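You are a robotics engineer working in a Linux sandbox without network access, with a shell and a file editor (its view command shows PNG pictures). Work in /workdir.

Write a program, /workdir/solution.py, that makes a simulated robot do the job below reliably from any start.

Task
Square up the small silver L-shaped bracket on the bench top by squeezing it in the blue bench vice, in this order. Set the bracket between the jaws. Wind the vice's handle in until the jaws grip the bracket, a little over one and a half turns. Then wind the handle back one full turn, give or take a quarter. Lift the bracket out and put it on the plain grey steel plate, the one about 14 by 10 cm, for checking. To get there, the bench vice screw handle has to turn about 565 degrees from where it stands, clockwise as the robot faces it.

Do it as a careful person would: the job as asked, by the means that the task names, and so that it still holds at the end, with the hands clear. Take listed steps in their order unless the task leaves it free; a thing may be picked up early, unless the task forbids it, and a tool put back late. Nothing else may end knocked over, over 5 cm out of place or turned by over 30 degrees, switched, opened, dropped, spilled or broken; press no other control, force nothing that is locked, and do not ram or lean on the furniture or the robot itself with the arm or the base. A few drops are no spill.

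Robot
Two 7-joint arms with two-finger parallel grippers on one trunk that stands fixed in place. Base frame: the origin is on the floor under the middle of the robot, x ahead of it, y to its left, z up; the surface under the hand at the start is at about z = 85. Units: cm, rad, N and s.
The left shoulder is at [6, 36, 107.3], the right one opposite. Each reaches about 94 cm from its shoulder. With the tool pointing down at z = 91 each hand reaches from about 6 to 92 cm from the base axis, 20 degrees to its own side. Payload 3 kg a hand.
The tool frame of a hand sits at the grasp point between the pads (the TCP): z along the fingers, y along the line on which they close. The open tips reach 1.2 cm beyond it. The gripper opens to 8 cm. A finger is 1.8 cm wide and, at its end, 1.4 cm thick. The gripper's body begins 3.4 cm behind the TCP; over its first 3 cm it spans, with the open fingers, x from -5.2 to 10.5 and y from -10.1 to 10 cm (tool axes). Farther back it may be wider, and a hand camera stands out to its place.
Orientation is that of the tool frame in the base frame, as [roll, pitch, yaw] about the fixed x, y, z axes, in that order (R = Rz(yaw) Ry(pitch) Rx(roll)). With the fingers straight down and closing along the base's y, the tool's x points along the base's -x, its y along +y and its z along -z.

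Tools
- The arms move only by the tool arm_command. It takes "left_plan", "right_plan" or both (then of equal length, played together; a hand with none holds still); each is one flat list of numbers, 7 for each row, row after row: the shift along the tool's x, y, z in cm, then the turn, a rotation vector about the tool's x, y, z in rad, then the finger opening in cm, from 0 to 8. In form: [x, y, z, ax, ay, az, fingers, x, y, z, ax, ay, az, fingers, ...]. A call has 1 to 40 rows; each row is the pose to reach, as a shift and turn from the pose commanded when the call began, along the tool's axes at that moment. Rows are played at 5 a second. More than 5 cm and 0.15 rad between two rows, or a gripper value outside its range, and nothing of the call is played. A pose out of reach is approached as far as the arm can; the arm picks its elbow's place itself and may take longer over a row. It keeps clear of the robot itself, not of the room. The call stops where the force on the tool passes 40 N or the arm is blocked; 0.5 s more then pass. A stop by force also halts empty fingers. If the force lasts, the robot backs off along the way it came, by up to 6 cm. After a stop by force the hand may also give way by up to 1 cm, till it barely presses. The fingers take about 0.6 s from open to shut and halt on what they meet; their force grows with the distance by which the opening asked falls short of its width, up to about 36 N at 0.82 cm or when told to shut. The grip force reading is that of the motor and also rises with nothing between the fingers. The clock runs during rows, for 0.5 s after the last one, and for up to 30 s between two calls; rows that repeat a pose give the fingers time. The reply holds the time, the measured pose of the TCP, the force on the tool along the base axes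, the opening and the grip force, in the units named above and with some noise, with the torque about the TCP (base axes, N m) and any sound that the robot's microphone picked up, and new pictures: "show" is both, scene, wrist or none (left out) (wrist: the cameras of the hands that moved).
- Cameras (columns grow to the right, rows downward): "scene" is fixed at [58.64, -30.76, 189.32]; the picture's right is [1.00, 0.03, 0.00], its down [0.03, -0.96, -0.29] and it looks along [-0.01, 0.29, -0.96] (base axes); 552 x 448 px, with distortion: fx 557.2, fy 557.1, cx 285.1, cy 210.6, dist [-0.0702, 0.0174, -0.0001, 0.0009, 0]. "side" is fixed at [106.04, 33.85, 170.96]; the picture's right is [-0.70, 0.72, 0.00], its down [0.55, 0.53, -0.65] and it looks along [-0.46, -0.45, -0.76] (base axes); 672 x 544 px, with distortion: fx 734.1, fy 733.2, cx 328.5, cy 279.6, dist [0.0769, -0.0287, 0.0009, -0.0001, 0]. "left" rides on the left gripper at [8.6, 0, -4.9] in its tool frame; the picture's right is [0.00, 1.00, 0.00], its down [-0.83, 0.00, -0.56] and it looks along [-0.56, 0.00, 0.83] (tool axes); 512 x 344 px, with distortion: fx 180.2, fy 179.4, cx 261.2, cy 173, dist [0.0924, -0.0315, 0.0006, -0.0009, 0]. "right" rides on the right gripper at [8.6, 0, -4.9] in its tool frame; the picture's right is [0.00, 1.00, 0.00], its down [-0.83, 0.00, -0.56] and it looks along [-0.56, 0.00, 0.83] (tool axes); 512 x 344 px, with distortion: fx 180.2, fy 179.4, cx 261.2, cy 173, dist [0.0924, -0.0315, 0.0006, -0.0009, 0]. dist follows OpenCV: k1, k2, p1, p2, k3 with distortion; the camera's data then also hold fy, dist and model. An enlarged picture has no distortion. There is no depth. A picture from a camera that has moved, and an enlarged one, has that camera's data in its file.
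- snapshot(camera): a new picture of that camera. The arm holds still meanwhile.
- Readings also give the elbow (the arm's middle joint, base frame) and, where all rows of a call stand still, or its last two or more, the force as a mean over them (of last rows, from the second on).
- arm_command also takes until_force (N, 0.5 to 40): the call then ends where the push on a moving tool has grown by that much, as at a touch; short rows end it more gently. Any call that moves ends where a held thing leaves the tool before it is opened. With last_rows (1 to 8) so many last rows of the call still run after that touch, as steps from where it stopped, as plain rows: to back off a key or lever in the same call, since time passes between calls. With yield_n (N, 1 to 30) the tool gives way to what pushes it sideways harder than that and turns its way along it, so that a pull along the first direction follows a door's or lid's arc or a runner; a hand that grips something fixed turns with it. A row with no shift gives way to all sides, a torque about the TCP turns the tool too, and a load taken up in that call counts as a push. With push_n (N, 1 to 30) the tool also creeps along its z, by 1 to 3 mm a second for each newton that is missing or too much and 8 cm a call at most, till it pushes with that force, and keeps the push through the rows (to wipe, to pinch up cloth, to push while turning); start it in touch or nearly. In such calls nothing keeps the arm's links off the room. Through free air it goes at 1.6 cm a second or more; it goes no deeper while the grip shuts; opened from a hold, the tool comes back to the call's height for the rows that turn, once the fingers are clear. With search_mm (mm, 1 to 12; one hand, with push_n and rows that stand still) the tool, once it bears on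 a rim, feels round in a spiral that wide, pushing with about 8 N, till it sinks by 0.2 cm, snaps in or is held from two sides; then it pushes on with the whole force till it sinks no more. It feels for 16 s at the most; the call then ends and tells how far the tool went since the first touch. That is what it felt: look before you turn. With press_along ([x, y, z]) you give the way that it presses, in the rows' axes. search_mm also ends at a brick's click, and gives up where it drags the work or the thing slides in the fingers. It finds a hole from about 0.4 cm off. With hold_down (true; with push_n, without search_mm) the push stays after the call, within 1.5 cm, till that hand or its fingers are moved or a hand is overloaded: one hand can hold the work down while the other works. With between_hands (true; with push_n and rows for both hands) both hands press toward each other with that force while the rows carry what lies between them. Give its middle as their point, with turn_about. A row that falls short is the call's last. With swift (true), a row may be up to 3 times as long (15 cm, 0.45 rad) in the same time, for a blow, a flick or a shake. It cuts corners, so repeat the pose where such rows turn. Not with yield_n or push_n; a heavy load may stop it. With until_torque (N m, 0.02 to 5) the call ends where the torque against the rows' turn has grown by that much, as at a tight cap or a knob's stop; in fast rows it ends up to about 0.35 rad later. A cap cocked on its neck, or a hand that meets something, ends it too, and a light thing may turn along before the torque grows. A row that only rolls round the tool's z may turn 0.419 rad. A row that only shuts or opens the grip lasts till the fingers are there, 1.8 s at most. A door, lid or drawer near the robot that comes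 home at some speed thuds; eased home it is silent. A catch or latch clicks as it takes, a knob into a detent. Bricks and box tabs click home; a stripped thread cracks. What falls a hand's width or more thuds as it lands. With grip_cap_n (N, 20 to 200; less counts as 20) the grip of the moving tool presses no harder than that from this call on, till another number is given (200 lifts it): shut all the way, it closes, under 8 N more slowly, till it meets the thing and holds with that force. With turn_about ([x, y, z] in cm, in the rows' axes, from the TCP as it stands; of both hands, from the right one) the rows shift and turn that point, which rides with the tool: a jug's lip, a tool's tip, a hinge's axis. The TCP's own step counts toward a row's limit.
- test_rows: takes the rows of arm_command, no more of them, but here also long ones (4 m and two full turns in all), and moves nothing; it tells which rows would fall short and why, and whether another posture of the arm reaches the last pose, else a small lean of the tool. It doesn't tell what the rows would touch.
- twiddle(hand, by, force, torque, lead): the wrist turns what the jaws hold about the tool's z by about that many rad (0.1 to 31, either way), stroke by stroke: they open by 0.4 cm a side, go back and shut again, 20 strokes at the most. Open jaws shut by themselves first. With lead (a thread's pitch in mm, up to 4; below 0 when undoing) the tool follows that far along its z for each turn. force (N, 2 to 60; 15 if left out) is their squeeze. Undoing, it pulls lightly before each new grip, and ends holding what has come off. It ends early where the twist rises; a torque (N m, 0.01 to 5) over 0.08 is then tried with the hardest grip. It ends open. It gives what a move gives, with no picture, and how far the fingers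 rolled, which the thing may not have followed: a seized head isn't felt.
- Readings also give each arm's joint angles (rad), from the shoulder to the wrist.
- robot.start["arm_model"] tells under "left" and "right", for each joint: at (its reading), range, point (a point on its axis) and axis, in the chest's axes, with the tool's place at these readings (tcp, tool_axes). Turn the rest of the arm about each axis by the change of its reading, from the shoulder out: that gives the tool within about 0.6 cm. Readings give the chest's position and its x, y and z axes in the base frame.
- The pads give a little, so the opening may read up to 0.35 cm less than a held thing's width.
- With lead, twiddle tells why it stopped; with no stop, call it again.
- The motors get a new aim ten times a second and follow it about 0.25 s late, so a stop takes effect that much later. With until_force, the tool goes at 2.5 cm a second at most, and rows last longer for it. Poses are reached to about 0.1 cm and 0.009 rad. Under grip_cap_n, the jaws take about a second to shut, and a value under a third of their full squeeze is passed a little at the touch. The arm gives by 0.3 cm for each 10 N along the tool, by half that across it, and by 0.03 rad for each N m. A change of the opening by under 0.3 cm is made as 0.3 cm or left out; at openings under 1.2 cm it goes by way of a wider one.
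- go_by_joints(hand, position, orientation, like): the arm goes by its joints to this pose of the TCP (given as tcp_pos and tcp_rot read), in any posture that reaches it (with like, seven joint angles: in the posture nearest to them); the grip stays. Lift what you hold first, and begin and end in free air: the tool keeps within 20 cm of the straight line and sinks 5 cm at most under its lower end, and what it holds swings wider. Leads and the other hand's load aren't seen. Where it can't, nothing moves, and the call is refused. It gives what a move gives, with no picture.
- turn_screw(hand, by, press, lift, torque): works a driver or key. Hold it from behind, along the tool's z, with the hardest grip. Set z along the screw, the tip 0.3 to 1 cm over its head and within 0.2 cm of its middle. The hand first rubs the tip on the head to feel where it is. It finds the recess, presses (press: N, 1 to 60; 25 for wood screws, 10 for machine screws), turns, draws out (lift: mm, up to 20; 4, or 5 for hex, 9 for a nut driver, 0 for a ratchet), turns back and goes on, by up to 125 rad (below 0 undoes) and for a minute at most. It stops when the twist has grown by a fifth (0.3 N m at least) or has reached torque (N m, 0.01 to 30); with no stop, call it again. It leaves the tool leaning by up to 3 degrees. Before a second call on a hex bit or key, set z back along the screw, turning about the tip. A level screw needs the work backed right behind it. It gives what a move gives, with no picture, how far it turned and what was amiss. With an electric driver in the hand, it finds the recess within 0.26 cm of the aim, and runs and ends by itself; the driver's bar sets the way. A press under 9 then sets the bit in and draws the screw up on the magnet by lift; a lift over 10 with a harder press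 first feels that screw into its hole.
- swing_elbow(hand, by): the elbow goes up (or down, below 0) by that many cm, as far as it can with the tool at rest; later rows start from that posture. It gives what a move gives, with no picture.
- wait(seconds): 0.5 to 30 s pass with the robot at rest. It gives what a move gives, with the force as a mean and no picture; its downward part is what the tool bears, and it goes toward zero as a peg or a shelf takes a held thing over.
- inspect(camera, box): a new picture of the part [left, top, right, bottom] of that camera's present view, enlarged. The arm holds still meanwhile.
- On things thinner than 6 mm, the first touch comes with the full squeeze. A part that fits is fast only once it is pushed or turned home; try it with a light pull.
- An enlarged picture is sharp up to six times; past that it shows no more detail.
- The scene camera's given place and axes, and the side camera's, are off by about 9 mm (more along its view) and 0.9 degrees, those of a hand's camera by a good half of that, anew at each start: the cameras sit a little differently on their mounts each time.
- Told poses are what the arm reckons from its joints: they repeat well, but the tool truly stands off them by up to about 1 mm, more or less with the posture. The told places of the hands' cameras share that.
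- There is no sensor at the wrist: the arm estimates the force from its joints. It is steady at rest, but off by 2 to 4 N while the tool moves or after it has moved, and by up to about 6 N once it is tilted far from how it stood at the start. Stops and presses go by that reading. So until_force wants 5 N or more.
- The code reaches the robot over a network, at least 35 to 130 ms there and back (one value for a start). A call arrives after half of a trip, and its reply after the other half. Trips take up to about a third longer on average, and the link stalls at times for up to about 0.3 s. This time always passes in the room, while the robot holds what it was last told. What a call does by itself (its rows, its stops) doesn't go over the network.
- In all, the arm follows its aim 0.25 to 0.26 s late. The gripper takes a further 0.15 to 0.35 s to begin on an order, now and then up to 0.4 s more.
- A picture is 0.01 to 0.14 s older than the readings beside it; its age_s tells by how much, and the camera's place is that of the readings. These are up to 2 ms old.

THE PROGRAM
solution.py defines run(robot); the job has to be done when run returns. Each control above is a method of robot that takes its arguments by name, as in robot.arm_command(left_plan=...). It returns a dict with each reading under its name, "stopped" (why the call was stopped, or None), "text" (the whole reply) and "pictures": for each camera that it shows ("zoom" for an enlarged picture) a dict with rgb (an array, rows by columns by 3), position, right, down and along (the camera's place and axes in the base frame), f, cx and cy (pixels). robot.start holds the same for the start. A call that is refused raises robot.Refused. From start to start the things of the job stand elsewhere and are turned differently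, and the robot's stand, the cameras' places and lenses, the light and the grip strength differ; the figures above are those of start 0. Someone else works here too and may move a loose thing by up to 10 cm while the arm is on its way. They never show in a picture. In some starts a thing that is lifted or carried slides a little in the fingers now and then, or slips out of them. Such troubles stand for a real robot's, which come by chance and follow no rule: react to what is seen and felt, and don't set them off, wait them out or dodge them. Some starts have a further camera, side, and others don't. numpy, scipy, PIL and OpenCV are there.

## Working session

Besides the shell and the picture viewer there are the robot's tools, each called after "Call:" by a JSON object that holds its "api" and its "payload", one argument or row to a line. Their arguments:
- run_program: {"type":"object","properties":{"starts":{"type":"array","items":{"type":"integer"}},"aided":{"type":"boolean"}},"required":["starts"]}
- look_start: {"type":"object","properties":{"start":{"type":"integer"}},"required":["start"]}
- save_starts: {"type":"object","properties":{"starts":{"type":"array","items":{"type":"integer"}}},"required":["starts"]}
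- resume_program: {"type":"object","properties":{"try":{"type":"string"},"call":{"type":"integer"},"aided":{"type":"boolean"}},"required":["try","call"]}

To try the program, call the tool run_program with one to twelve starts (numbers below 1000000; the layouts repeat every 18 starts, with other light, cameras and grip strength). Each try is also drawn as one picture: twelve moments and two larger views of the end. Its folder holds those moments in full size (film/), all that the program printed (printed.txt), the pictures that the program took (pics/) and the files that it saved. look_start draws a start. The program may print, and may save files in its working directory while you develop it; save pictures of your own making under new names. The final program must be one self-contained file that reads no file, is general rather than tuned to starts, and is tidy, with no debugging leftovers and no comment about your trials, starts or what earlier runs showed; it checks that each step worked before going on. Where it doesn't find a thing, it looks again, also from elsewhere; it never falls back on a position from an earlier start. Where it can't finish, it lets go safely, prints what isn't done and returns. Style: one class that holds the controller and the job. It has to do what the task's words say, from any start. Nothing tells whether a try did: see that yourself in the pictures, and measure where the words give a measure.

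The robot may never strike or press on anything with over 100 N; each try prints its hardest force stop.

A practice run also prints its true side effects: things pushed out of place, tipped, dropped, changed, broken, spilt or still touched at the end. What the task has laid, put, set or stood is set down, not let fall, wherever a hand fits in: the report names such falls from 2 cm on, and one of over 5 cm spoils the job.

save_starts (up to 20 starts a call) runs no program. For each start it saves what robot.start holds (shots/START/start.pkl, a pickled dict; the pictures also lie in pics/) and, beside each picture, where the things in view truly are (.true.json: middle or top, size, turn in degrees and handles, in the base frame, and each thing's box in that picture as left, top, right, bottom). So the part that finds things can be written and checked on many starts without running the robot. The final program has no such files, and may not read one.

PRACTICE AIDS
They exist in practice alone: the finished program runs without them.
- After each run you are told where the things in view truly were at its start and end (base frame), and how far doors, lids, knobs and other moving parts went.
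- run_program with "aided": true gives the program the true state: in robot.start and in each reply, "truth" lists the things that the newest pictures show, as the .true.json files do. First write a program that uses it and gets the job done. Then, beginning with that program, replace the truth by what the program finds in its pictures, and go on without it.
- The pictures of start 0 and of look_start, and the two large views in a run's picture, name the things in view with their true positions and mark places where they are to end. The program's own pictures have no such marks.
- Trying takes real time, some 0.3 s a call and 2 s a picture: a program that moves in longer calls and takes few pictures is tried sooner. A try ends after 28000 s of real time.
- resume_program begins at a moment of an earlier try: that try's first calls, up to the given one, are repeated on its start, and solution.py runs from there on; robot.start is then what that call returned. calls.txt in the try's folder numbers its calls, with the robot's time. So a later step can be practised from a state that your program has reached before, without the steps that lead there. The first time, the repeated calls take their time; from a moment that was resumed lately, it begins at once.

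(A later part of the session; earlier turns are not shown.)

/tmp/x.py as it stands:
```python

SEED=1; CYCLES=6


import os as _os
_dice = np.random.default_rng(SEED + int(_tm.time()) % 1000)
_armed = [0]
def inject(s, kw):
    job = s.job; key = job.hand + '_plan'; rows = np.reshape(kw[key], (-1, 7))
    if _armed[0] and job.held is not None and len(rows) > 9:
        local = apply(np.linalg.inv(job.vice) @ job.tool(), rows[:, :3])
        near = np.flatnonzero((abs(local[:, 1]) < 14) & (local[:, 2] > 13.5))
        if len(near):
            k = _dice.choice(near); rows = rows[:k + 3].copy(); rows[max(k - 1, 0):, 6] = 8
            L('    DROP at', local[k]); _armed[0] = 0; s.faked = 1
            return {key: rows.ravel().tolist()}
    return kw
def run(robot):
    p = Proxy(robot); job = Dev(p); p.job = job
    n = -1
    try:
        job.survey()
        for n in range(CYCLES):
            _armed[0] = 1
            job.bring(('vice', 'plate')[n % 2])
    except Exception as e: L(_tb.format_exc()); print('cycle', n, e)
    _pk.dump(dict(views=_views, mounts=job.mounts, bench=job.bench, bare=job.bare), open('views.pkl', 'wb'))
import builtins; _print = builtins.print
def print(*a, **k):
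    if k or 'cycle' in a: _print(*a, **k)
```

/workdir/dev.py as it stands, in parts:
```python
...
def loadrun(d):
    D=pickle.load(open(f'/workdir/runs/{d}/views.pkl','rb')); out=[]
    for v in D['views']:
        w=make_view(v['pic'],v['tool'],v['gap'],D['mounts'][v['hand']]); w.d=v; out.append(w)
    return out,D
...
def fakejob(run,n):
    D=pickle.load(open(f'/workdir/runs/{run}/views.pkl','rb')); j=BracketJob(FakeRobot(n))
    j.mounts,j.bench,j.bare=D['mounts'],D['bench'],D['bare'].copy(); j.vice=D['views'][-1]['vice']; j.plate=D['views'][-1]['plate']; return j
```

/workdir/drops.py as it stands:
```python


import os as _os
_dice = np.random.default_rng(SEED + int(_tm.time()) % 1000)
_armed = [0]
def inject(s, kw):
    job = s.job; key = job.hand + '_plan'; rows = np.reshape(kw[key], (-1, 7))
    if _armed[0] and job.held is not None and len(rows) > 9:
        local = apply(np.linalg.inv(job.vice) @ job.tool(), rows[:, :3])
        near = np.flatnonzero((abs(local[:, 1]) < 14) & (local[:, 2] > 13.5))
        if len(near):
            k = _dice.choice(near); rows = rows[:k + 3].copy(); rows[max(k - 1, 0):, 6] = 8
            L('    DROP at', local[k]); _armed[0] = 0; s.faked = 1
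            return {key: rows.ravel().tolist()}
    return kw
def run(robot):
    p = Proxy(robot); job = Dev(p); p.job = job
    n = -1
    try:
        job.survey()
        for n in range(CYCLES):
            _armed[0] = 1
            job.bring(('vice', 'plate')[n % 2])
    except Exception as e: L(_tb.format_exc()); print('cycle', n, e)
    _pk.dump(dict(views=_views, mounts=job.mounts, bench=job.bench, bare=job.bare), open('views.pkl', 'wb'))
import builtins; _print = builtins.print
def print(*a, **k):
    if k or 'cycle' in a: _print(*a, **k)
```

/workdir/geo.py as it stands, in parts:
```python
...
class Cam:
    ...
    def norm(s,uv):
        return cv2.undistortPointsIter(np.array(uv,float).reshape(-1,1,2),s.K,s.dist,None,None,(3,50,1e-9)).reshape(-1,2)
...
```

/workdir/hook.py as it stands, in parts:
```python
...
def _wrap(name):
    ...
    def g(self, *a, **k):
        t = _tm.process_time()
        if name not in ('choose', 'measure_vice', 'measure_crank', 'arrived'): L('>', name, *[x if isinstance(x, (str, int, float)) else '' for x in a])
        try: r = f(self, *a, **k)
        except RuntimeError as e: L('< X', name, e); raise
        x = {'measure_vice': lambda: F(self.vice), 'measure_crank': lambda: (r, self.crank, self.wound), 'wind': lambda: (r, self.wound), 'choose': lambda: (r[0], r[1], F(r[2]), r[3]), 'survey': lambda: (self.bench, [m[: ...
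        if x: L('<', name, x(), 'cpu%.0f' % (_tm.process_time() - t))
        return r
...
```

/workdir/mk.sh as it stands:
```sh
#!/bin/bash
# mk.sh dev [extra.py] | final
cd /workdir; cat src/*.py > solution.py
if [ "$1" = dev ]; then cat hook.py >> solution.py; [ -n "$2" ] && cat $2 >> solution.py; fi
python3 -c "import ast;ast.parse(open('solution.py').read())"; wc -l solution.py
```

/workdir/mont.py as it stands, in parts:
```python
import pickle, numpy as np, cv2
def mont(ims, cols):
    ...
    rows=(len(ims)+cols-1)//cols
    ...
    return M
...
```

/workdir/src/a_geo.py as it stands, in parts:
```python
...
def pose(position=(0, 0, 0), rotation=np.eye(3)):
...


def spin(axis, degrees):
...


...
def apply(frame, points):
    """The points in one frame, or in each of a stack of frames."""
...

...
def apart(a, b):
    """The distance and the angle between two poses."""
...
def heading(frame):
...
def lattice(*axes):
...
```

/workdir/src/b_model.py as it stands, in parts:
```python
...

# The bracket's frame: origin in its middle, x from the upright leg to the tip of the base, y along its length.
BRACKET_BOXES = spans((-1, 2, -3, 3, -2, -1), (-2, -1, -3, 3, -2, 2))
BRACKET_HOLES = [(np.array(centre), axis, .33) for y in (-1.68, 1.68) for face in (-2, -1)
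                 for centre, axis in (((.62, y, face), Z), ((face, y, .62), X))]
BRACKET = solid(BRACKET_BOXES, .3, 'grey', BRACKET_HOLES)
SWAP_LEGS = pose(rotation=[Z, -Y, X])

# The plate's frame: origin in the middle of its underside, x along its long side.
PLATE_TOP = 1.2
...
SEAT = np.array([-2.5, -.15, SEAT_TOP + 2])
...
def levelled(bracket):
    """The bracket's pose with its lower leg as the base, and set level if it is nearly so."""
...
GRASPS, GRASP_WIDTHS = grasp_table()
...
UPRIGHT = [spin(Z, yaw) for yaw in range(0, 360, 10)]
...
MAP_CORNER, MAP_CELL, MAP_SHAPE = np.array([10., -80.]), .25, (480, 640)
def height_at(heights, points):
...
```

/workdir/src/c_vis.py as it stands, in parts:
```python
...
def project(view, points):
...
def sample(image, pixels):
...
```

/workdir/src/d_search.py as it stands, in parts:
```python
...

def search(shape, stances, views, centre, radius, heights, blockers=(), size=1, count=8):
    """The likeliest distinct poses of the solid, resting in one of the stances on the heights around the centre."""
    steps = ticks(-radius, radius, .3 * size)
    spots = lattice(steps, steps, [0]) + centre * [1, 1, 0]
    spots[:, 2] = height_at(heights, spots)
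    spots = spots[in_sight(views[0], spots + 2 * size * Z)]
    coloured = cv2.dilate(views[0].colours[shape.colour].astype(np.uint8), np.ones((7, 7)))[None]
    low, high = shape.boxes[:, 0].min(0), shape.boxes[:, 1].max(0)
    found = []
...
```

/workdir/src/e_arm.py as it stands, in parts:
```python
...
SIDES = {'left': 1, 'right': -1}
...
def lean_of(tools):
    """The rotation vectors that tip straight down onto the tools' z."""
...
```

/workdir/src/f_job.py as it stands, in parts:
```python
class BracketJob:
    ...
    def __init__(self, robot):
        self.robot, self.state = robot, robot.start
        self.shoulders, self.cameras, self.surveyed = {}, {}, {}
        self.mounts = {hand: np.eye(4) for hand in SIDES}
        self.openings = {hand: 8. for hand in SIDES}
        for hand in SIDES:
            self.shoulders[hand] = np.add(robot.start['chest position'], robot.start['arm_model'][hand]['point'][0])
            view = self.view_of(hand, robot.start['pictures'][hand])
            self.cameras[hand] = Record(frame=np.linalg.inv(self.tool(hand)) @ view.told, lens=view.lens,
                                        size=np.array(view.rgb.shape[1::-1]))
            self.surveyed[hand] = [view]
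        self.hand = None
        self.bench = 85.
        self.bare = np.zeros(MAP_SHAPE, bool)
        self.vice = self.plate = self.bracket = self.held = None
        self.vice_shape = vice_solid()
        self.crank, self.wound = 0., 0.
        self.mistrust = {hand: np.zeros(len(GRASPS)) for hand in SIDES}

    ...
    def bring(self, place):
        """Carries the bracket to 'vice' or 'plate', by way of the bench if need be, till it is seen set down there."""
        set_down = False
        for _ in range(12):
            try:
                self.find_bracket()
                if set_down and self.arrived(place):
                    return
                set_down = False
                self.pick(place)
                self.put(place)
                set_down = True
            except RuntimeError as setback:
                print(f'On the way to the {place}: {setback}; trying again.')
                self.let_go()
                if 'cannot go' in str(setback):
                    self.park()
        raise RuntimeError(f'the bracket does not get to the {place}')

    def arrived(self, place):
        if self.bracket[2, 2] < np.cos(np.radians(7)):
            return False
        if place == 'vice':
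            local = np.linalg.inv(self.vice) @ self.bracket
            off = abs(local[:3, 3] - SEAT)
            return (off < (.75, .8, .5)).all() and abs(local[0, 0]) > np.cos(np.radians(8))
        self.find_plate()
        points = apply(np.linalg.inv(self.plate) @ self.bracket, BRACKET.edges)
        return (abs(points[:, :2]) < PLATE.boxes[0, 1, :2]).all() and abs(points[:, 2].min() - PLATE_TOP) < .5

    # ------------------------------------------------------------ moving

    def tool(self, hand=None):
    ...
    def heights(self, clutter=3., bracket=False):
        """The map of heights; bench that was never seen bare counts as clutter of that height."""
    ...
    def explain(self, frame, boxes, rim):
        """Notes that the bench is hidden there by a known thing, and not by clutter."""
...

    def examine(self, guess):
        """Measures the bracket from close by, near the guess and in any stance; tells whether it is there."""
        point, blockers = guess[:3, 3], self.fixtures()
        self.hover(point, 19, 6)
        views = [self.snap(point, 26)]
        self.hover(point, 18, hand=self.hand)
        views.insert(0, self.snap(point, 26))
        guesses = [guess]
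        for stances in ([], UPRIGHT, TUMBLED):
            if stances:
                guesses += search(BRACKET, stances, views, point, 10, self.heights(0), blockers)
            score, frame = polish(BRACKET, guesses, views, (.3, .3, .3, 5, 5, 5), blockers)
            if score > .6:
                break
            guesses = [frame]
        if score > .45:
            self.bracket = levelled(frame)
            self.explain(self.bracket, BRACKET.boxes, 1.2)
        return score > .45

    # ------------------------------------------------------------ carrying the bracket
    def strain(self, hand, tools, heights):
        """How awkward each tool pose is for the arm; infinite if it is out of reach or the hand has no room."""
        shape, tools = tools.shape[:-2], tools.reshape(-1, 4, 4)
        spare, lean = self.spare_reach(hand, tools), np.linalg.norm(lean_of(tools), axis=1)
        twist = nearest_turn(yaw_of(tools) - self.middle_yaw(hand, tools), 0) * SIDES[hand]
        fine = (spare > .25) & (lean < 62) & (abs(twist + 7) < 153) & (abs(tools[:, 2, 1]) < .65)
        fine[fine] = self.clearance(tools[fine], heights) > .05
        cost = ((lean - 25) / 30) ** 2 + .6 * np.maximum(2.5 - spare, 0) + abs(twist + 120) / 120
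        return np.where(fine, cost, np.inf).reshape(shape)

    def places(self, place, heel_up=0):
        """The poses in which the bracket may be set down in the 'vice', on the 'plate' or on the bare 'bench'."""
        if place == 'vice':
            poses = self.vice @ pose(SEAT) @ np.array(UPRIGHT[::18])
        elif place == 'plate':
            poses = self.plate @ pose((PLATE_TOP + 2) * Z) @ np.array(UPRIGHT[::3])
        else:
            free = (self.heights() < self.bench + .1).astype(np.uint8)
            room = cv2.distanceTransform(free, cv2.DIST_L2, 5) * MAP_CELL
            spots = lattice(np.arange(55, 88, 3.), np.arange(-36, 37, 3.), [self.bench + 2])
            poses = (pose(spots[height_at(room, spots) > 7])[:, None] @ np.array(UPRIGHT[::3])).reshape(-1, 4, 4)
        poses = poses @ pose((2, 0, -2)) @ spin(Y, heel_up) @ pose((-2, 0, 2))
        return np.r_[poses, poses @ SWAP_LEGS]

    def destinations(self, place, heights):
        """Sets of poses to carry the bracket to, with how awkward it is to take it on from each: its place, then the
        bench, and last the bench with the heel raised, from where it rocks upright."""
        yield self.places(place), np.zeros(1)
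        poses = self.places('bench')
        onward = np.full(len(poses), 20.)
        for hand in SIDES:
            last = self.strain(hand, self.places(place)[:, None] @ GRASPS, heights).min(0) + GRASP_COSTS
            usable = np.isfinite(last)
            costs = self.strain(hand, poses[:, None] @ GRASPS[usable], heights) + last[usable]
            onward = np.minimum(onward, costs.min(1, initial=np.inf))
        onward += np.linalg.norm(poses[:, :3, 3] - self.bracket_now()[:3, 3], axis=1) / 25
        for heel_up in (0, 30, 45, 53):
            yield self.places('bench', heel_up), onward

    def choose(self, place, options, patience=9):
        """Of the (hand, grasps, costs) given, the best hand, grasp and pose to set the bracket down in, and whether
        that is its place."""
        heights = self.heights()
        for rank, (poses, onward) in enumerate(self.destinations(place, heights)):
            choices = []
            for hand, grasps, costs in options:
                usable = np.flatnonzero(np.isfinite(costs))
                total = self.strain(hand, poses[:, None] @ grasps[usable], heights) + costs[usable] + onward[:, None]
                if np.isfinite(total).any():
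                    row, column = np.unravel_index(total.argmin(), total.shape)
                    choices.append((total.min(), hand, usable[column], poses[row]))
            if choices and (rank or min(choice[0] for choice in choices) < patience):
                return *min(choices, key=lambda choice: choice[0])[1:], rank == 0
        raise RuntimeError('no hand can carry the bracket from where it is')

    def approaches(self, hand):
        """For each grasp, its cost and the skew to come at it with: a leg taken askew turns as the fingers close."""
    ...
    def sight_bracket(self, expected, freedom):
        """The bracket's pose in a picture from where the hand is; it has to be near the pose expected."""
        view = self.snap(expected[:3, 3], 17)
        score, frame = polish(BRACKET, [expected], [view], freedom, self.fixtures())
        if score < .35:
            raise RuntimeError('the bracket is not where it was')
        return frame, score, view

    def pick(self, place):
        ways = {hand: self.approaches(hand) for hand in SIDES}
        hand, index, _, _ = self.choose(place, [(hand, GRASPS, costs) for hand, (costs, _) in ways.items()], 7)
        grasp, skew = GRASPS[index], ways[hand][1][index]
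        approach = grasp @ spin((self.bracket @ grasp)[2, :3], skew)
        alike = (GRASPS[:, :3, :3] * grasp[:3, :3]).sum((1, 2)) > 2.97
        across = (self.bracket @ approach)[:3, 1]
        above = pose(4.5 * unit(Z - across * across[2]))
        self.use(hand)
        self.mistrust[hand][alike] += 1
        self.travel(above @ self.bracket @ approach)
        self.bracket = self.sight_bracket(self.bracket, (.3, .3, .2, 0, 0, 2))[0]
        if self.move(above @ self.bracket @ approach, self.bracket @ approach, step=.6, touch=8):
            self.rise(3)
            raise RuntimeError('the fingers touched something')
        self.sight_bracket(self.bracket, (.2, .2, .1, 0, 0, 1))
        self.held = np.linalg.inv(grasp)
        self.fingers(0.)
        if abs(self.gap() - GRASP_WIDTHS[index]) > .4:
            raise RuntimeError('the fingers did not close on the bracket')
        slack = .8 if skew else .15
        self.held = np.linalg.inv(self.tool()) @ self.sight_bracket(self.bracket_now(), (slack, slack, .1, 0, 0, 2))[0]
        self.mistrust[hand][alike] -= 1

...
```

```bash
cd /workdir; python3 - <<'E'
import re
def sub(f,a,b):
    s=open(f).read(); assert s.count(a)==1,(f,a,s.count(a)); open(f,'w').write(s.replace(a,b))
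sub('src/b_model.py',"""# The bracket's frame: origin in its middle, x from the upright leg to the tip of the base, y along its length.
""","""# The bracket's frame: origin in its middle, x from the upright leg to the tip of the base, y along its length.
# The legs are alike in shape, but only the upright one has a toothed burr along its outer edge too.
""")
sub('src/b_model.py',"""SWAP_LEGS = pose(rotation=[Z, -Y, X])
""","""SWAP_LEGS = pose(rotation=[Z, -Y, X])
BURR_PITCH = .35
""")
sub('src/d_search.py',"""def search(shape,""",'''def overturned(bracket, views):
    """Whether the bracket lies on its upright leg: the higher leg's outer edge is then smooth, unlike its inner one."""
    along, burrs = np.linspace(-2.6, 2.6, 105), []
    wave = np.hanning(len(along)) * np.exp(2j * np.pi * along / BURR_PITCH)
    for edge in (-2, -1):
        lines = apply(bracket, lattice(edge + np.linspace(-.12, .12, 5), along, [2.04])).reshape(5, -1, 3)
        shades = np.array([sample(view.log, project(view, lines)).mean(2) for view in views])
        burrs.append(abs((shades - shades.mean(2, keepdims=True)) @ wave).max())
    return burrs[0] < .28 * burrs[1]


def search(shape,''')
f='src/f_job.py'
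sub(f,"""        self.vice = self.plate = self.bracket = self.held = None
""","""        self.vice = self.plate = self.bracket = self.held = None
        self.overturned = False
""")
sub(f,"for _ in range(12):","for _ in range(16):")
sub(f,"if self.bracket[2, 2] < np.cos(np.radians(7)):","if self.overturned or self.bracket[2, 2] < np.cos(np.radians(7)):")
sub(f,"""    def examine(self, guess):
""","""    def examine(self, guess, looks=3):
""")
sub(f,"""        if score > .45:
            self.bracket = levelled(frame)
            self.explain(self.bracket, BRACKET.boxes, 1.2)
        return score > .45
""","""        if score > .3 and apart(frame, guess)[0] > 2.5 and looks > 1:
            return self.examine(frame, looks - 1)
        if score > .45:
            self.bracket = levelled(frame)
            self.overturned = overturned(self.bracket, views)
            self.explain(self.bracket, BRACKET.boxes, 1.2)
        return score > .45
""")
sub(f,"""        cost = ((lean - 25) / 30) ** 2 + .6 * np.maximum(2.5 - spare, 0) + abs(twist + 120) / 120
""","""        cost = ((lean - 25) / 30) ** 2 + .6 * np.maximum(2.5 - spare, 0) + abs(twist + 120) / 120
        cost += 3 * np.maximum(-tools[:, 2, 0], 0)
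""")
sub(f,'''is out of reach or the hand has no room."""''','''is out of reach or the hand has no room.

        A pose is the worse the nearer the arm's limits it lies, and the lower the camera hangs.
        """''')
sub(f,"""        if place == 'vice':
            poses = self.vice @ pose(SEAT) @ np.array(UPRIGHT[::18])
        elif place == 'plate':
            poses = self.plate @ pose((PLATE_TOP + 2) * Z) @ np.array(UPRIGHT[::3])
        else:
            free = (self.heights() < self.bench + .1).astype(np.uint8)
            room = cv2.distanceTransform(free, cv2.DIST_L2, 5) * MAP_CELL
            spots = lattice(np.arange(55, 88, 3.), np.arange(-36, 37, 3.), [self.bench + 2])
            poses = (pose(spots[height_at(room, spots) > 7])[:, None] @ np.array(UPRIGHT[::3])).reshape(-1, 4, 4)
""","""        on_base = SWAP_LEGS if self.overturned else np.eye(4)
        if place == 'vice':
            return self.vice @ pose(SEAT) @ np.array(UPRIGHT[::18]) @ on_base
        if place == 'plate':
            return self.plate @ pose((PLATE_TOP + 2) * Z) @ np.array(UPRIGHT[::3]) @ on_base
        free = (self.heights() < self.bench + .1).astype(np.uint8)
        room = cv2.distanceTransform(free, cv2.DIST_L2, 5) * MAP_CELL
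        spots = lattice(np.arange(55, 88, 3.), np.arange(-36, 37, 3.), [self.bench + 2])
        poses = (pose(spots[height_at(room, spots) > 7])[:, None] @ np.array(UPRIGHT[::3])).reshape(-1, 4, 4)
""")
sub(f,"if score < .35:","if score < .22:")
sub(f,"self.mistrust[hand][alike] += 1","self.mistrust[hand][alike] += 1.5")
sub(f,"self.mistrust[hand][alike] -= 1","self.mistrust[hand][alike] -= 1.5")
E
sed -i "s/'examine': lambda: (r, F(self.bracket))/'examine': lambda: (r, F(self.bracket), 'OVER' if self.overturned else '')/" hook.py
cat t13.py
cat > t17.py <<'E'
from dev import *
import re
for r in sorted(glob.glob('runs/0[01][0-9]_*/views.pkl')):
    r=r.split('/')[1]
    if r<'008': continue
    try: W,D=loadrun(r)
    except Exception as e: print(r,e); continue
    o=[]
    for i,v in enumerate(W[:-1]):
        if 'fits' in v.d and 'fits' in W[i+1].d and v.d['fits'][-1][0]=='br' and v.d['fits'][-1][1]>.45 and v.d['fits'][-1][1]==W[i+1].d['fits'][-1][1]:
            o.append(int(overturned(levelled(v.d['fits'][-1][2]),W[i:i+2])))
    print(r,*o)
E
python3 t17.py
```

```text
from dev import *
import time
for run,n,c in (('011_start12',12,(85,-11)),('011_start17',17,(90,-6))):
    j=fakejob(run,n); H0=j.heights(); j.heights=lambda *a,**k:H0
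    print(run,'rows x from +10 to -10, cols y from +10 to -10')
    for dx in np.arange(10,-2.1,-1):
        row=''
        for dy in np.arange(10,-10.1,-1):
            if np.hypot(dx,dy)>10.3: row+='  '; continue
            j.bracket=b=pose((c[0]+dx,c[1]+dy,j.bench+2))
            if (height_at(H0,apply(b,BRACKET.edges*[1.1,1.1,1]))>j.bench+.1).mean()>.1: row+=' #'; continue
            best=min(((cs.min(),cs.argmin(),sk[cs.argmin()]) for cs,sk in map(j.approaches,SIDES)))
            ch='X' if np.isinf(best[0]) else '.' if GRASP_WIDTHS[best[1]]>2 else 'l' if best[2]==0 else str(abs(best[2])//10)
            row+=' '+ch
        print('%3d'%(c[0]+dx),row)
j=fakejob('011_start13',13)
for name,b in dict(s13=pose((92.5,-5,86.9)),end=pose((80,-12,88))@spin(X,90),end2=pose((80,-12,88))@spin(Z,90)@spin(X,90),roof=pose((80,-12,85.7))@spin(Y,135),roof2=pose((80,-12,85.7))@spin(Z,80)@spin(Y,135)).items():
  for place in ('vice','plate'):
    j.bracket=b; t=time.time()
    ways={h:j.approaches(h) for h in SIDES}
    try:
        h,i,goal,d=j.choose(place,[(h,GRASPS,w[0]) for h,w in ways.items()],7)
        print(name,place,h,GRASP_WIDTHS[i],'skew',ways[h][1][i],'cost %.1f'%ways[h][0][i],GRASPS[i][:3,3],'lean',lean_of(b@GRASPS[i]).round(),'->',goal[:3,3],lean_of(goal@GRASPS[i]).round(),goal[2,:3],d,'%.1fs'%(time.time()-t))
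    except RuntimeError as e: print(name,place,e)
008_start1 0 0
009_start1 0 0
009_start7 0 0 0
010_start1 0 0 0 0 0
010_start5 0 0 0 0 0 0
010_start7 0 0 0 0 0 0 0
010_start8 0 0 0 0 0
011_start12 0 0 0 0 0 0 0
011_start13 0 0 0 0 0 0 0 0 0 0 0 0
011_start17 0 0 0 0 0 1 0
011_start8 0 0 0 0
014_start13 0 0 0 0 0
016_start2 0 1 1 1 1 1 1 1 1 1 1 1 1 1 1
```

```bash
cd /workdir; cat > t18.py <<'E'
from dev import *
import time
def chain_(j,b,over,place):
    out=[]
    for k in range(5):
        j.bracket=b; j.overturned=over
        ways={h:j.approaches(h) for h in SIDES}
        try: h,i,goal,d=j.choose(place,[(h,GRASPS,w[0]) for h,w in ways.items()],7)
        except RuntimeError as e: return out+['X']
        out.append('%s%d lean%d>%d'%(h[0],GRASP_WIDTHS[i],np.linalg.norm(lean_of(b@GRASPS[i])),np.linalg.norm(lean_of(goal@GRASPS[i]))))
        if d: return out+['hd%.0f'%heading(goal@(SWAP_LEGS if over else np.eye(4)))]
        true=goal@(SWAP_LEGS if over else np.eye(4))
        over=true[2,2]<true[2,0]
        b=true@SWAP_LEGS if over else true
        b=pose((*b[:2,3],j.bench+2))@spin(Z,heading(b)); out[-1]+=' (%.0f,%.0f,%.0f,%d)'%(*b[:2,3],heading(b),over)
    return out+['loop']
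if __name__=='__main__':
  for run,n,c in (('011_start12',12,(80,-12)),('011_start17',17,(88,-8))):
    j=fakejob(run,n)
    for hd in range(0,360,45):
      for place in ('vice','plate'):
        t=time.time(); print(n,hd,place,chain_(j,pose((*c,j.bench+2))@spin(Z,hd),True,place),'%.0fs'%(time.time()-t))
    for hd in (0,180):
        for o in (0,1): print(n,'in vice',hd,o,chain_(j,j.vice@pose(SEAT)@spin(Z,hd),o,'plate'))
E
python3 t18.py
```

```text
12 0 vice ['r6 lean22>22 (79,-12,0,1)', 'r6 lean22>22 (79,-12,0,1)', 'r6 lean22>22 (79,-12,0,1)', 'r6 lean22>22 (79,-12,0,1)', 'r6 lean22>22 (79,-12,0,1)', 'loop'] 2sTraceback (most recent call last):
  File "/workdir/t18.py", line 22, in <module>
    t=time.time(); print(n,hd,place,chain_(j,pose((*c,j.bench+2))@spin(Z,hd),True,place),'%.0fs'%(time.time()-t))
                                    ~~~~~~^^^^^^^^^^^^^^^^^^^^^^^^^^^^^^^^^^^^^^^^^^^^^^
  File "/workdir/t18.py", line 8, in chain_
    try: h,i,goal,d=j.choose(place,[(h,GRASPS,w[0]) for h,w in ways.items()],7)
                    ~~~~~~~~^^^^^^^^^^^^^^^^^^^^^^^^^^^^^^^^^^^^^^^^^^^^^^^^^^^
  File "main", line 957, in choose
  File "main", line 941, in destinations
  File "main", line 930, in places
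ValueError: matmul: Input operand 0 does not have enough dimensions (has 0, gufunc core with signature (n?,k),(k,m?)->(n?,m?) requires 1)
```

```bash
cd /workdir; python3 - <<'E'
def sub(f,a,b):
    s=open(f).read(); assert s.count(a)==1,(f,a,s.count(a)); open(f,'w').write(s.replace(a,b))
f='src/f_job.py'
sub(f,"""        heights = self.heights()
        for rank, (poses, onward) in enumerate(self.destinations(place, heights)):
            choices = []
""","""        heights, choices = self.heights(), []
        for rank, (poses, onward) in enumerate(self.destinations(place, heights)):
""")
sub(f,"choices.append((total.min(), hand, usable[column], poses[row]))","choices.append((total.min(), hand, usable[column], poses[row], rank == 0))")
sub(f,"return *min(choices, key=lambda choice: choice[0])[1:], rank == 0","return min(choices, key=lambda choice: choice[0])[1:]")
sub(f,"""        onward = np.full(len(poses), 20.)
""","""        onward = 15 + poses[:, 0, 3] / 5 + 5 * ((poses[:, 2, 2] > .5) == self.overturned)
""")
E
sed -i "s/j.plate=D\['views'\]\[-1\]\['plate'\]/j.plate=[v['plate'] for v in D['views'] if v['plate'] is not None][-1]/" dev.py
python3 t18.py
```

```text
12 0 vice ['r6 lean22>22 (58,-18,0,1)', 'r6 lean22>22 (58,-18,0,1)', 'r6 lean22>22 (58,-18,0,1)', 'r6 lean22>22 (58,-18,0,1)', 'r6 lean22>22 (58,-18,0,1)', 'loop'] 1s
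12 0 plate ['r6 lean22>22 (58,-18,0,1)', 'r6 lean22>22 (58,-18,0,1)', 'r6 lean22>22 (58,-18,0,1)', 'r6 lean22>22 (58,-18,0,1)', 'r6 lean22>22 (58,-18,0,1)', 'loop'] 2s
12 45 vice ['r1 lean29>29 (58,-18,90,1)', 'r6 lean22>22 (58,-18,180,1)', 'r6 lean22>22 (58,-18,180,1)', 'r6 lean22>22 (58,-18,180,1)', 'r6 lean22>22 (58,-18,180,1)', 'loop'] 1s
12 45 plate ['r1 lean29>29 (58,-18,90,1)', 'r6 lean22>22 (58,-18,180,1)', 'r6 lean22>22 (58,-18,180,1)', 'r6 lean22>22 (58,-18,180,1)', 'r6 lean22>22 (58,-18,180,1)', 'loop'] 2s
12 90 vice ['r6 lean7>7 (58,-15,180,1)', 'r6 lean22>22 (58,-15,180,1)', 'r6 lean22>22 (58,-15,180,1)', 'r6 lean22>22 (58,-15,180,1)', 'r6 lean22>22 (58,-15,180,1)', 'loop'] 1s
12 90 plate ['r6 lean7>7 (58,-15,180,1)', 'r6 lean22>22 (58,-15,180,1)', 'r6 lean22>22 (58,-15,180,1)', 'r6 lean22>22 (58,-15,180,1)', 'r6 lean22>22 (58,-15,180,1)', 'loop'] 2s
12 135 vice ['r6 lean22>22 (58,-15,180,1)', 'r6 lean22>22 (58,-15,180,1)', 'r6 lean22>22 (58,-15,180,1)', 'r6 lean22>22 (58,-15,180,1)', 'r6 lean22>22 (58,-15,180,1)', 'loop'] 1s
12 135 plate ['r6 lean22>22 (58,-15,180,1)', 'r6 lean22>22 (58,-15,180,1)', 'r6 lean22>22 (58,-15,180,1)', 'r6 lean22>22 (58,-15,180,1)', 'r6 lean22>22 (58,-15,180,1)', 'loop'] 2s
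12 180 vice ['r6 lean22>22 (58,-15,180,1)', 'r6 lean22>22 (58,-15,180,1)', 'r6 lean22>22 (58,-15,180,1)', 'r6 lean22>22 (58,-15,180,1)', 'r6 lean22>22 (58,-15,180,1)', 'loop'] 1s
12 180 plate ['r6 lean22>22 (58,-15,180,1)', 'r6 lean22>22 (58,-15,180,1)', 'r6 lean22>22 (58,-15,180,1)', 'r6 lean22>22 (58,-15,180,1)', 'r6 lean22>22 (58,-15,180,1)', 'loop'] 2s
12 225 vice ['r1 lean29>29 (58,-15,-90,1)', 'r6 lean22>22 (58,-15,0,1)', 'r6 lean22>22 (58,-15,0,1)', 'r6 lean22>22 (58,-15,0,1)', 'r6 lean22>22 (58,-15,0,1)', 'loop'] 1s
12 225 plate ['r1 lean29>29 (58,-15,-90,1)', 'r6 lean22>22 (58,-15,0,1)', 'r6 lean22>22 (58,-15,0,1)', 'r6 lean22>22 (58,-15,0,1)', 'r6 lean22>22 (58,-15,0,1)', 'loop'] 2s
12 270 vice ['r1 lean29>29 (58,-15,-90,1)', 'r6 lean22>22 (58,-15,0,1)', 'r6 lean22>22 (58,-15,0,1)', 'r6 lean22>22 (58,-15,0,1)', 'r6 lean22>22 (58,-15,0,1)', 'loop'] 1s
12 270 plate ['r1 lean29>29 (58,-15,-90,1)', 'r6 lean22>22 (58,-15,0,1)', 'r6 lean22>22 (58,-15,0,1)', 'r6 lean22>22 (58,-15,0,1)', 'r6 lean22>22 (58,-15,0,1)', 'loop'] 2s
12 315 vice ['l6 lean29>29 (58,-12,-30,1)', 'l6 lean22>22 (58,-12,-30,1)', 'l6 lean22>22 (58,-12,-30,1)', 'l6 lean22>22 (58,-12,-30,1)', 'l6 lean22>22 (58,-12,-30,1)', 'loop'] 1s
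12 315 plate ['l6 lean29>29 (58,-12,-30,1)', 'l6 lean22>22 (58,-12,-30,1)', 'l6 lean22>22 (58,-12,-30,1)', 'l6 lean22>22 (58,-12,-30,1)', 'l6 lean22>22 (58,-12,-30,1)', 'loop'] 2s
12 in vice 0 0 ['r6 lean29>29', 'hd0']
12 in vice 0 1 ['l6 lean22>22 (58,-9,-30,1)', 'l6 lean22>22 (58,-9,-30,1)', 'l6 lean22>22 (58,-9,-30,1)', 'l6 lean22>22 (58,-9,-30,1)', 'l6 lean22>22 (58,-9,-30,1)', 'loop']
12 in vice 180 0 ['r6 lean37>37', 'hd-180']
12 in vice 180 1 ['l6 lean22>22 (58,-9,150,1)', 'l6 lean22>22 (58,-9,150,1)', 'l6 lean22>22 (58,-9,150,1)', 'l6 lean22>22 (58,-9,150,1)', 'l6 lean22>22 (58,-9,150,1)', 'loop']
17 0 vice ['r6 lean29>29 (64,-12,0,1)', 'r6 lean22>22 (64,-12,0,1)', 'r6 lean22>22 (64,-12,0,1)', 'r6 lean22>22 (64,-12,0,1)', 'r6 lean22>22 (64,-12,0,1)', 'loop'] 1s
17 0 plate ['r6 lean29>29 (64,-12,0,1)', 'r6 lean22>22 (64,-12,0,1)', 'r6 lean22>22 (64,-12,0,1)', 'r6 lean22>22 (64,-12,0,1)', 'r6 lean22>22 (64,-12,0,1)', 'loop'] 1s
17 45 vice ['r6 lean22>22 (64,-12,180,1)', 'r6 lean22>22 (64,-12,180,1)', 'r6 lean22>22 (64,-12,180,1)', 'r6 lean22>22 (64,-12,180,1)', 'r6 lean22>22 (64,-12,180,1)', 'loop'] 1s
17 45 plate ['r6 lean22>22 (64,-12,180,1)', 'r6 lean22>22 (64,-12,180,1)', 'r6 lean22>22 (64,-12,180,1)', 'r6 lean22>22 (64,-12,180,1)', 'r6 lean22>22 (64,-12,180,1)', 'loop'] 1s
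17 90 vice ['r1 lean29>29 (64,-12,90,1)', 'r6 lean22>22 (64,-12,180,1)', 'r6 lean22>22 (64,-12,180,1)', 'r6 lean22>22 (64,-12,180,1)', 'r6 lean22>22 (64,-12,180,1)', 'loop'] 1s
17 90 plate ['r1 lean29>29 (64,-12,90,1)', 'r6 lean22>22 (64,-12,180,1)', 'r6 lean22>22 (64,-12,180,1)', 'r6 lean22>22 (64,-12,180,1)', 'r6 lean22>22 (64,-12,180,1)', 'loop'] 1s
17 135 vice ['r1 lean29>29 (64,-12,90,1)', 'r6 lean22>22 (64,-12,180,1)', 'r6 lean22>22 (64,-12,180,1)', 'r6 lean22>22 (64,-12,180,1)', 'r6 lean22>22 (64,-12,180,1)', 'loop'] 1s
17 135 plate ['r1 lean29>29 (64,-12,90,1)', 'r6 lean22>22 (64,-12,180,1)', 'r6 lean22>22 (64,-12,180,1)', 'r6 lean22>22 (64,-12,180,1)', 'r6 lean22>22 (64,-12,180,1)', 'loop'] 1s
17 180 vice ['r6 lean37>37 (64,-12,180,1)', 'r6 lean22>22 (64,-12,180,1)', 'r6 lean22>22 (64,-12,180,1)', 'r6 lean22>22 (64,-12,180,1)', 'r6 lean22>22 (64,-12,180,1)', 'loop'] 1s
17 180 plate ['r6 lean37>37 (64,-12,180,1)', 'r6 lean22>22 (64,-12,180,1)', 'r6 lean22>22 (64,-12,180,1)', 'r6 lean22>22 (64,-12,180,1)', 'r6 lean22>22 (64,-12,180,1)', 'loop'] 1s
17 225 vice ['r6 lean37>37 (64,-12,180,1)', 'r6 lean22>22 (64,-12,180,1)', 'r6 lean22>22 (64,-12,180,1)', 'r6 lean22>22 (64,-12,180,1)', 'r6 lean22>22 (64,-12,180,1)', 'loop'] 1s
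17 225 plate ['r6 lean37>37 (64,-12,180,1)', 'r6 lean22>22 (64,-12,180,1)', 'r6 lean22>22 (64,-12,180,1)', 'r6 lean22>22 (64,-12,180,1)', 'r6 lean22>22 (64,-12,180,1)', 'loop'] 1s
17 270 vice ['r1 lean29>29 (64,-12,-90,1)', 'r6 lean22>22 (64,-12,0,1)', 'r6 lean22>22 (64,-12,0,1)', 'r6 lean22>22 (64,-12,0,1)', 'r6 lean22>22 (64,-12,0,1)', 'loop'] 1s
17 270 plate ['r1 lean29>29 (64,-12,-90,1)', 'r6 lean22>22 (64,-12,0,1)', 'r6 lean22>22 (64,-12,0,1)', 'r6 lean22>22 (64,-12,0,1)', 'r6 lean22>22 (64,-12,0,1)', 'loop'] 1s
17 315 vice ['r1 lean29>29 (64,-12,-90,1)', 'r6 lean22>22 (64,-12,0,1)', 'r6 lean22>22 (64,-12,0,1)', 'r6 lean22>22 (64,-12,0,1)', 'r6 lean22>22 (64,-12,0,1)', 'loop'] 1s
17 315 plate ['r1 lean29>29 (64,-12,-90,1)', 'r6 lean22>22 (64,-12,0,1)', 'r6 lean22>22 (64,-12,0,1)', 'r6 lean22>22 (64,-12,0,1)', 'r6 lean22>22 (64,-12,0,1)', 'loop'] 1s
17 in vice 0 0 ['l6 lean22>22 (79,-6,0,0)', 'r6 lean22>22', 'hd0']
17 in vice 0 1 ['l6 lean22>22 (64,-3,-30,1)', 'l6 lean22>22 (64,-3,-30,1)', 'l6 lean22>22 (64,-3,-30,1)', 'l6 lean22>22 (64,-3,-30,1)', 'l6 lean22>22 (64,-3,-30,1)', 'loop']
17 in vice 180 0 ['l6 lean22>22 (73,-3,180,0)', 'r6 lean29>29', 'hd-180']
17 in vice 180 1 ['l6 lean22>22 (64,-3,150,1)', 'l6 lean22>22 (64,-3,150,1)', 'l6 lean22>22 (64,-3,150,1)', 'l6 lean22>22 (64,-3,150,1)', 'l6 lean22>22 (64,-3,150,1)', 'loop']
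```

```bash
cd /workdir; python3 - <<'E'
def sub(f,a,b):
    s=open(f).read(); assert s.count(a)==1,(f,a,s.count(a)); open(f,'w').write(s.replace(a,b))
f='src/f_job.py'
sub(f,"def places(self, place, heel_up=0):","def places(self, place, tilt=0):")
sub(f,"""        spots = lattice(np.arange(55, 88, 3.), np.arange(-36, 37, 3.), [self.bench + 2])
        poses = (pose(spots[height_at(room, spots) > 7])[:, None] @ np.array(UPRIGHT[::3])).reshape(-1, 4, 4)
        poses = poses @ pose((2, 0, -2)) @ spin(Y, heel_up) @ pose((-2, 0, 2))
""","""        stances = np.array(UPRIGHT[::3]) @ spin(Y, tilt)
        level = self.bench - apply(stances[0], BRACKET.edges)[:, 2].min()
        spots = lattice(np.arange(55, 88, 3.), np.arange(-36, 37, 3.), [level])
        poses = (pose(spots[height_at(room, spots) > 7])[:, None] @ stances).reshape(-1, 4, 4)
""")
sub(f,'''        """Sets of poses to carry the bracket to, with how awkward it is to take it on from each: its place, then the
        bench, and last the bench with the heel raised, from where it rocks upright."""
''','''        """Sets of poses to carry the bracket to, with how awkward it is to take it on from each.

        First comes its place, then the bench; there it may also be set down tilted, to rock onto one leg.
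        """
''')
sub(f,"""        for heel_up in (0, 30, 45, 53):
            yield self.places('bench', heel_up), onward
""","""        for tilt in (0, -25, 30, 45, 53):
            yield self.places('bench', tilt), onward + abs(tilt) / 6
""")
sub(f,"""            if choices and (rank or min(choice[0] for choice in choices) < patience):
                return min(choices, key=lambda choice: choice[0])[1:]
        raise RuntimeError('no hand can carry the bracket from where it is')
""","""            if any(choice[0] < patience for choice in choices):
                break
        if not choices:
            raise RuntimeError('no hand can carry the bracket from where it is')
        return min(choices, key=lambda choice: choice[0])[1:]
""")
E
sed -i "s/b=pose((\*b\[:2,3\],j.bench+2))@spin(Z,heading(b)); out\[-1\]+=' (%.0f,%.0f,%.0f,%d)'%(\*b\[:2,3\],heading(b),over)/tl=np.degrees(np.arcsin(b[2,0])); b=pose((*b[:2,3],j.bench+2))@spin(Z,heading(b)); out[-1]+=' (%.0f,%.0f,%.0f,%d,t%.0f)'%(*b[:2,3],heading(b),over,tl)/" t18.py
python3 t18.py | tr -d "'"
```

```text
12 0 vice [r6 lean22>22 (58,-18,0,1,t0), r6 lean22>42 (61,-18,180,0,t25), l6 lean22>22, hd-180] 1s
12 0 plate [r6 lean22>22 (58,-18,0,1,t0), r6 lean22>42 (61,-18,180,0,t25), r6 lean22>22, hd-180] 1s
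12 45 vice [r1 lean29>29 (58,-18,90,1,t0), r6 lean44>19 (58,-18,0,0,t25), r6 lean29>29, hd0] 1s
12 45 plate [r1 lean29>29 (58,-18,90,1,t0), r6 lean44>19 (58,-18,0,0,t25), r6 lean22>22, hd0] 1s
12 90 vice [r6 lean7>7 (58,-15,180,1,t0), r6 lean44>19 (58,-15,0,0,t25), r6 lean29>29, hd0] 1s
12 90 plate [r6 lean7>7 (58,-15,180,1,t0), r6 lean44>19 (58,-15,0,0,t25), r6 lean22>22, hd0] 1s
12 135 vice [r6 lean44>19 (73,-15,-30,0,t25), l6 lean22>22, hd0] 0s
12 135 plate [r6 lean44>19 (70,-15,0,0,t25), r6 lean22>22, hd0] 0s
12 180 vice [r6 lean44>19 (73,-15,-30,0,t25), l6 lean22>22, hd0] 0s
12 180 plate [r6 lean44>19 (70,-15,0,0,t25), r6 lean22>22, hd0] 0s
12 225 vice [r6 lean22>42 (73,-12,180,0,t25), l6 lean22>22, hd-180] 0s
12 225 plate [r6 lean22>42 (79,-12,180,0,t25), r6 lean22>22, hd-180] 0s
12 270 vice [r6 lean22>42 (73,-12,180,0,t25), l6 lean22>22, hd-180] 0s
12 270 plate [r6 lean22>42 (79,-12,180,0,t25), r6 lean22>22, hd-180] 0s
12 315 vice [l6 lean29>29 (58,-12,-30,1,t0), l6 lean22>42 (61,-9,150,0,t25), l6 lean22>22, hd-180] 1s
12 315 plate [l6 lean29>29 (58,-12,-30,1,t0), l6 lean22>42 (61,-12,180,0,t25), r6 lean22>22, hd-180] 1s
12 in vice 0 0 [r6 lean29>29, hd0]
12 in vice 0 1 [l6 lean22>22 (58,-9,-30,1,t0), l6 lean22>42 (58,-9,180,0,t25), r6 lean22>22, hd-180]
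12 in vice 180 0 [r6 lean37>37, hd-180]
12 in vice 180 1 [r6 lean44>19 (70,-9,0,0,t25), r6 lean22>22, hd0]
17 0 vice [r6 lean29>29 (64,-12,0,1,t0), r6 lean22>42 (64,-12,180,0,t25), l6 lean22>22, hd-180] 1s
17 0 plate [r6 lean29>29 (64,-12,0,1,t0), r6 lean22>42 (64,-12,180,0,t25), r6 lean29>29, hd-180] 1s
17 45 vice [r6 lean22>22 (64,-12,180,1,t0), r6 lean44>19 (64,-12,0,0,t25), l6 lean22>22, hd0] 1s
17 45 plate [r6 lean22>22 (64,-12,180,1,t0), r6 lean44>19 (64,-12,0,0,t25), r6 lean22>22, hd0] 1s
17 90 vice [r1 lean29>29 (64,-12,90,1,t0), r6 lean44>19 (64,-12,0,0,t25), l6 lean22>22, hd0] 0s
17 90 plate [r1 lean29>29 (64,-12,90,1,t0), r6 lean44>19 (64,-12,0,0,t25), r6 lean22>22, hd0] 1s
17 135 vice [r1 lean29>29 (64,-12,90,1,t0), r6 lean44>19 (64,-12,0,0,t25), l6 lean22>22, hd0] 0s
17 135 plate [r1 lean29>29 (64,-12,90,1,t0), r6 lean44>19 (64,-12,0,0,t25), r6 lean22>22, hd0] 1s
17 180 vice [r6 lean44>19 (70,-9,0,0,t25), l6 lean22>22, hd0] 0s
17 180 plate [r6 lean44>19 (73,-18,0,0,t25), r6 lean22>22, hd0] 0s
17 225 vice [r6 lean44>19 (70,-9,0,0,t25), l6 lean22>22, hd0] 0s
17 225 plate [r6 lean44>19 (73,-18,0,0,t25), r6 lean22>22, hd0] 0s
17 270 vice [r1 lean29>29 (64,-12,-90,1,t0), r6 lean22>42 (64,-12,180,0,t25), l6 lean22>22, hd-180] 0s
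17 270 plate [r1 lean29>29 (64,-12,-90,1,t0), r6 lean22>42 (64,-12,180,0,t25), r6 lean29>29, hd-180] 0s
17 315 vice [r1 lean29>29 (64,-12,-90,1,t0), r6 lean22>42 (64,-12,180,0,t25), l6 lean22>22, hd-180] 0s
17 315 plate [r1 lean29>29 (64,-12,-90,1,t0), r6 lean22>42 (64,-12,180,0,t25), r6 lean29>29, hd-180] 1s
17 in vice 0 0 [l6 lean22>22 (79,-6,0,0,t0), r6 lean22>22, hd0]
17 in vice 0 1 [l6 lean22>22 (64,-3,-30,1,t0), l6 lean22>42 (64,-3,180,0,t25), r6 lean29>29, hd-180]
17 in vice 180 0 [l6 lean22>22 (73,-3,180,0,t0), r6 lean29>29, hd-180]
17 in vice 180 1 [l6 lean44>19 (64,-3,0,0,t25), r6 lean22>22, hd0]
```

```bash
cd /workdir; (echo; echo "SEED=1; CYCLES=6"; cat drops.py) > /tmp/x.py; ./mk.sh dev /tmp/x.py
```

```text
1222 solution.py
```

Call:
{"api": "run_program", "payload": {
  "starts": [2,3],
  "aided": true
}}

```text
start 2: the program ran to its end; ended at 931 s after 588 calls; force stops 0; side effects: rough bracket1 was dropped, not set down; rough bracket was let fall 6 cm into its place; picture: runs/017_start2/film.png
truly, at the start (base frame, cm): rough bracket middle [85.0, -11.0, 87.0], turned 90.0 degrees; bench vice top [79.7, 10.0, 95.3], turned -90.0 degrees; bench vice screw handle middle [56.9, 10.0, 97.3], turned to -0.0 degrees (shut 0.0, open 360.0); bright steel plate middle [84.0, -26.0, 85.6], turned 180.0 degrees; bench vice jaw middle [74.4, 10.0, 94.7], slid to -0.0 (shut 1.1, open -5.0); sanding block middle [65.0, -40.0, 86.5], turned 90.0 degrees
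truly, at the end (base frame, cm): rough bracket middle [84.1, -26.0, 88.2], turned 90.0 degrees; bench vice top [79.7, 10.0, 95.3], turned -90.0 degrees; bench vice screw handle middle [56.9, 10.0, 97.3], turned to -0.0 degrees (shut 0.0, open 360.0); bright steel plate middle [84.0, -26.0, 85.6], turned -180.0 degrees; rusty shaft middle [80.0, -43.0, 86.1], turned 90.0 degrees; sanding block middle [65.0, -40.0, 86.5], turned 90.0 degrees; oily gear middle [97.0, -37.5, 86.2], turned 99.0 degrees; rusty flange middle [98.0, -14.0, 86.2], turned 90.0 degrees; oily gear middle [97.0, -45.0, 86.2], turned 90.0 degrees; ultrasonic bath start button middle [111.5, -21.0, 90.0], slid to -0.0 (shut 0.0, open 0.4); bench vice jaw middle [74.4, 10.0, 94.7], slid to -0.0 (shut 1.1, open -5.0); ultrasonic bath timer dial middle [111.1, -11.0, 90.5], turned to 0.0 degrees (shut 0.0, open 60.0); spring centre punch middle [87.0, -59.8, 85.8], turned 95.0 degrees; oilstone middle [80.0, -62.0, 86.0], turned 86.0 degrees; ultrasonic bath lid middle [121.5, -18.0, 99.4], turned to -0.0 degrees (shut 0.0, open 105.0); number punch middle [96.0, -63.8, 85.6], turned -94.0 degrees
truly, parts that move: bench vice screw handle turns from 0 (shut) to 360 (open) degrees: -0 at the start, -0 to -0 on the way, -0 at the end; bench vice jaw slides from 11 (shut) to -50 (open) mm: -0 at the start, -0 to -0 on the way, -0 at the end; ultrasonic bath timer dial turns from 0 (shut) to 60 (open) degrees: 0 at the start, 0 to 0 on the way, 0 at the end; ultrasonic bath start button slides from 0 (shut) to 4 (open) mm: -0 at the start, -0 to -0 on the way, -0 at the end; ultrasonic bath lid turns from 0 (shut) to 105 (open) degrees: -0 at the start, -0 to -0 on the way, -0 at the end

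start 3: the program ran to its end; ended at 318 s after 232 calls; force stops 1, the hardest at 47 N; side effects: rough bracket1 is still touched; picture: runs/017_start3/film.png
truly, at the start (base frame, cm): rough bracket middle [85.0, -11.0, 87.0], turned 90.0 degrees; bench vice top [79.7, 10.0, 95.3], turned -90.0 degrees; bench vice screw handle middle [56.9, 10.0, 97.3], turned to -0.0 degrees (shut 0.0, open 360.0); bright steel plate middle [84.0, -26.0, 85.6], turned -180.0 degrees; bench vice jaw middle [74.4, 10.0, 94.7], slid to -0.0 (shut 1.1, open -5.0); sanding block middle [65.0, -40.0, 86.5], turned 90.0 degrees; rusty shaft middle [80.0, -43.0, 86.1], turned 90.0 degrees
truly, at the end (base frame, cm): rough bracket middle [79.8, 10.6, 97.7], turned 87.0 degrees; bench vice top [79.7, 10.0, 95.3], turned -90.0 degrees; bench vice screw handle middle [56.9, 10.0, 97.3], turned to -0.0 degrees (shut 0.0, open 360.0); bright steel plate middle [84.0, -26.0, 85.6], turned -180.0 degrees; bench vice jaw middle [74.4, 10.0, 94.7], slid to -0.0 (shut 1.1, open -5.0); rusty flange middle [98.0, -14.0, 86.2], turned 90.0 degrees; ultrasonic bath timer dial middle [111.1, -11.0, 90.5], turned to 0.0 degrees (shut 0.0, open 60.0); ultrasonic bath start button middle [111.6, -21.0, 90.0], slid to -0.0 (shut 0.0, open 0.4); blue rag middle [119.7, 14.2, 85.1], its own corners [[131.0, 5.3, 85.1], [128.8, 24.9, 85.1], [109.1, 22.8, 85.2], [111.3, 3.2, 85.2]], 100% lying open
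truly, parts that move: bench vice screw handle turns from 0 (shut) to 360 (open) degrees: -0 at the start, -0 to -0 on the way, -0 at the end; bench vice jaw slides from 11 (shut) to -50 (open) mm: -0 at the start, -0 to -0 on the way, -0 at the end; ultrasonic bath timer dial turns from 0 (shut) to 60 (open) degrees: 0 at the start, 0 to 0 on the way, 0 at the end; ultrasonic bath start button slides from 0 (shut) to 4 (open) mm: -0 at the start, -0 to -0 on the way, -0 at the end; ultrasonic bath lid turns from 0 (shut) to 105 (open) degrees: -0 at the start, -0 to -0 on the way, -0 at the end; dot marker mark button slides from 0 (shut) to 4 (open) mm: -0 at the start, -0 to -0 on the way, -0 at the end
cycle 3 the arm met something
```

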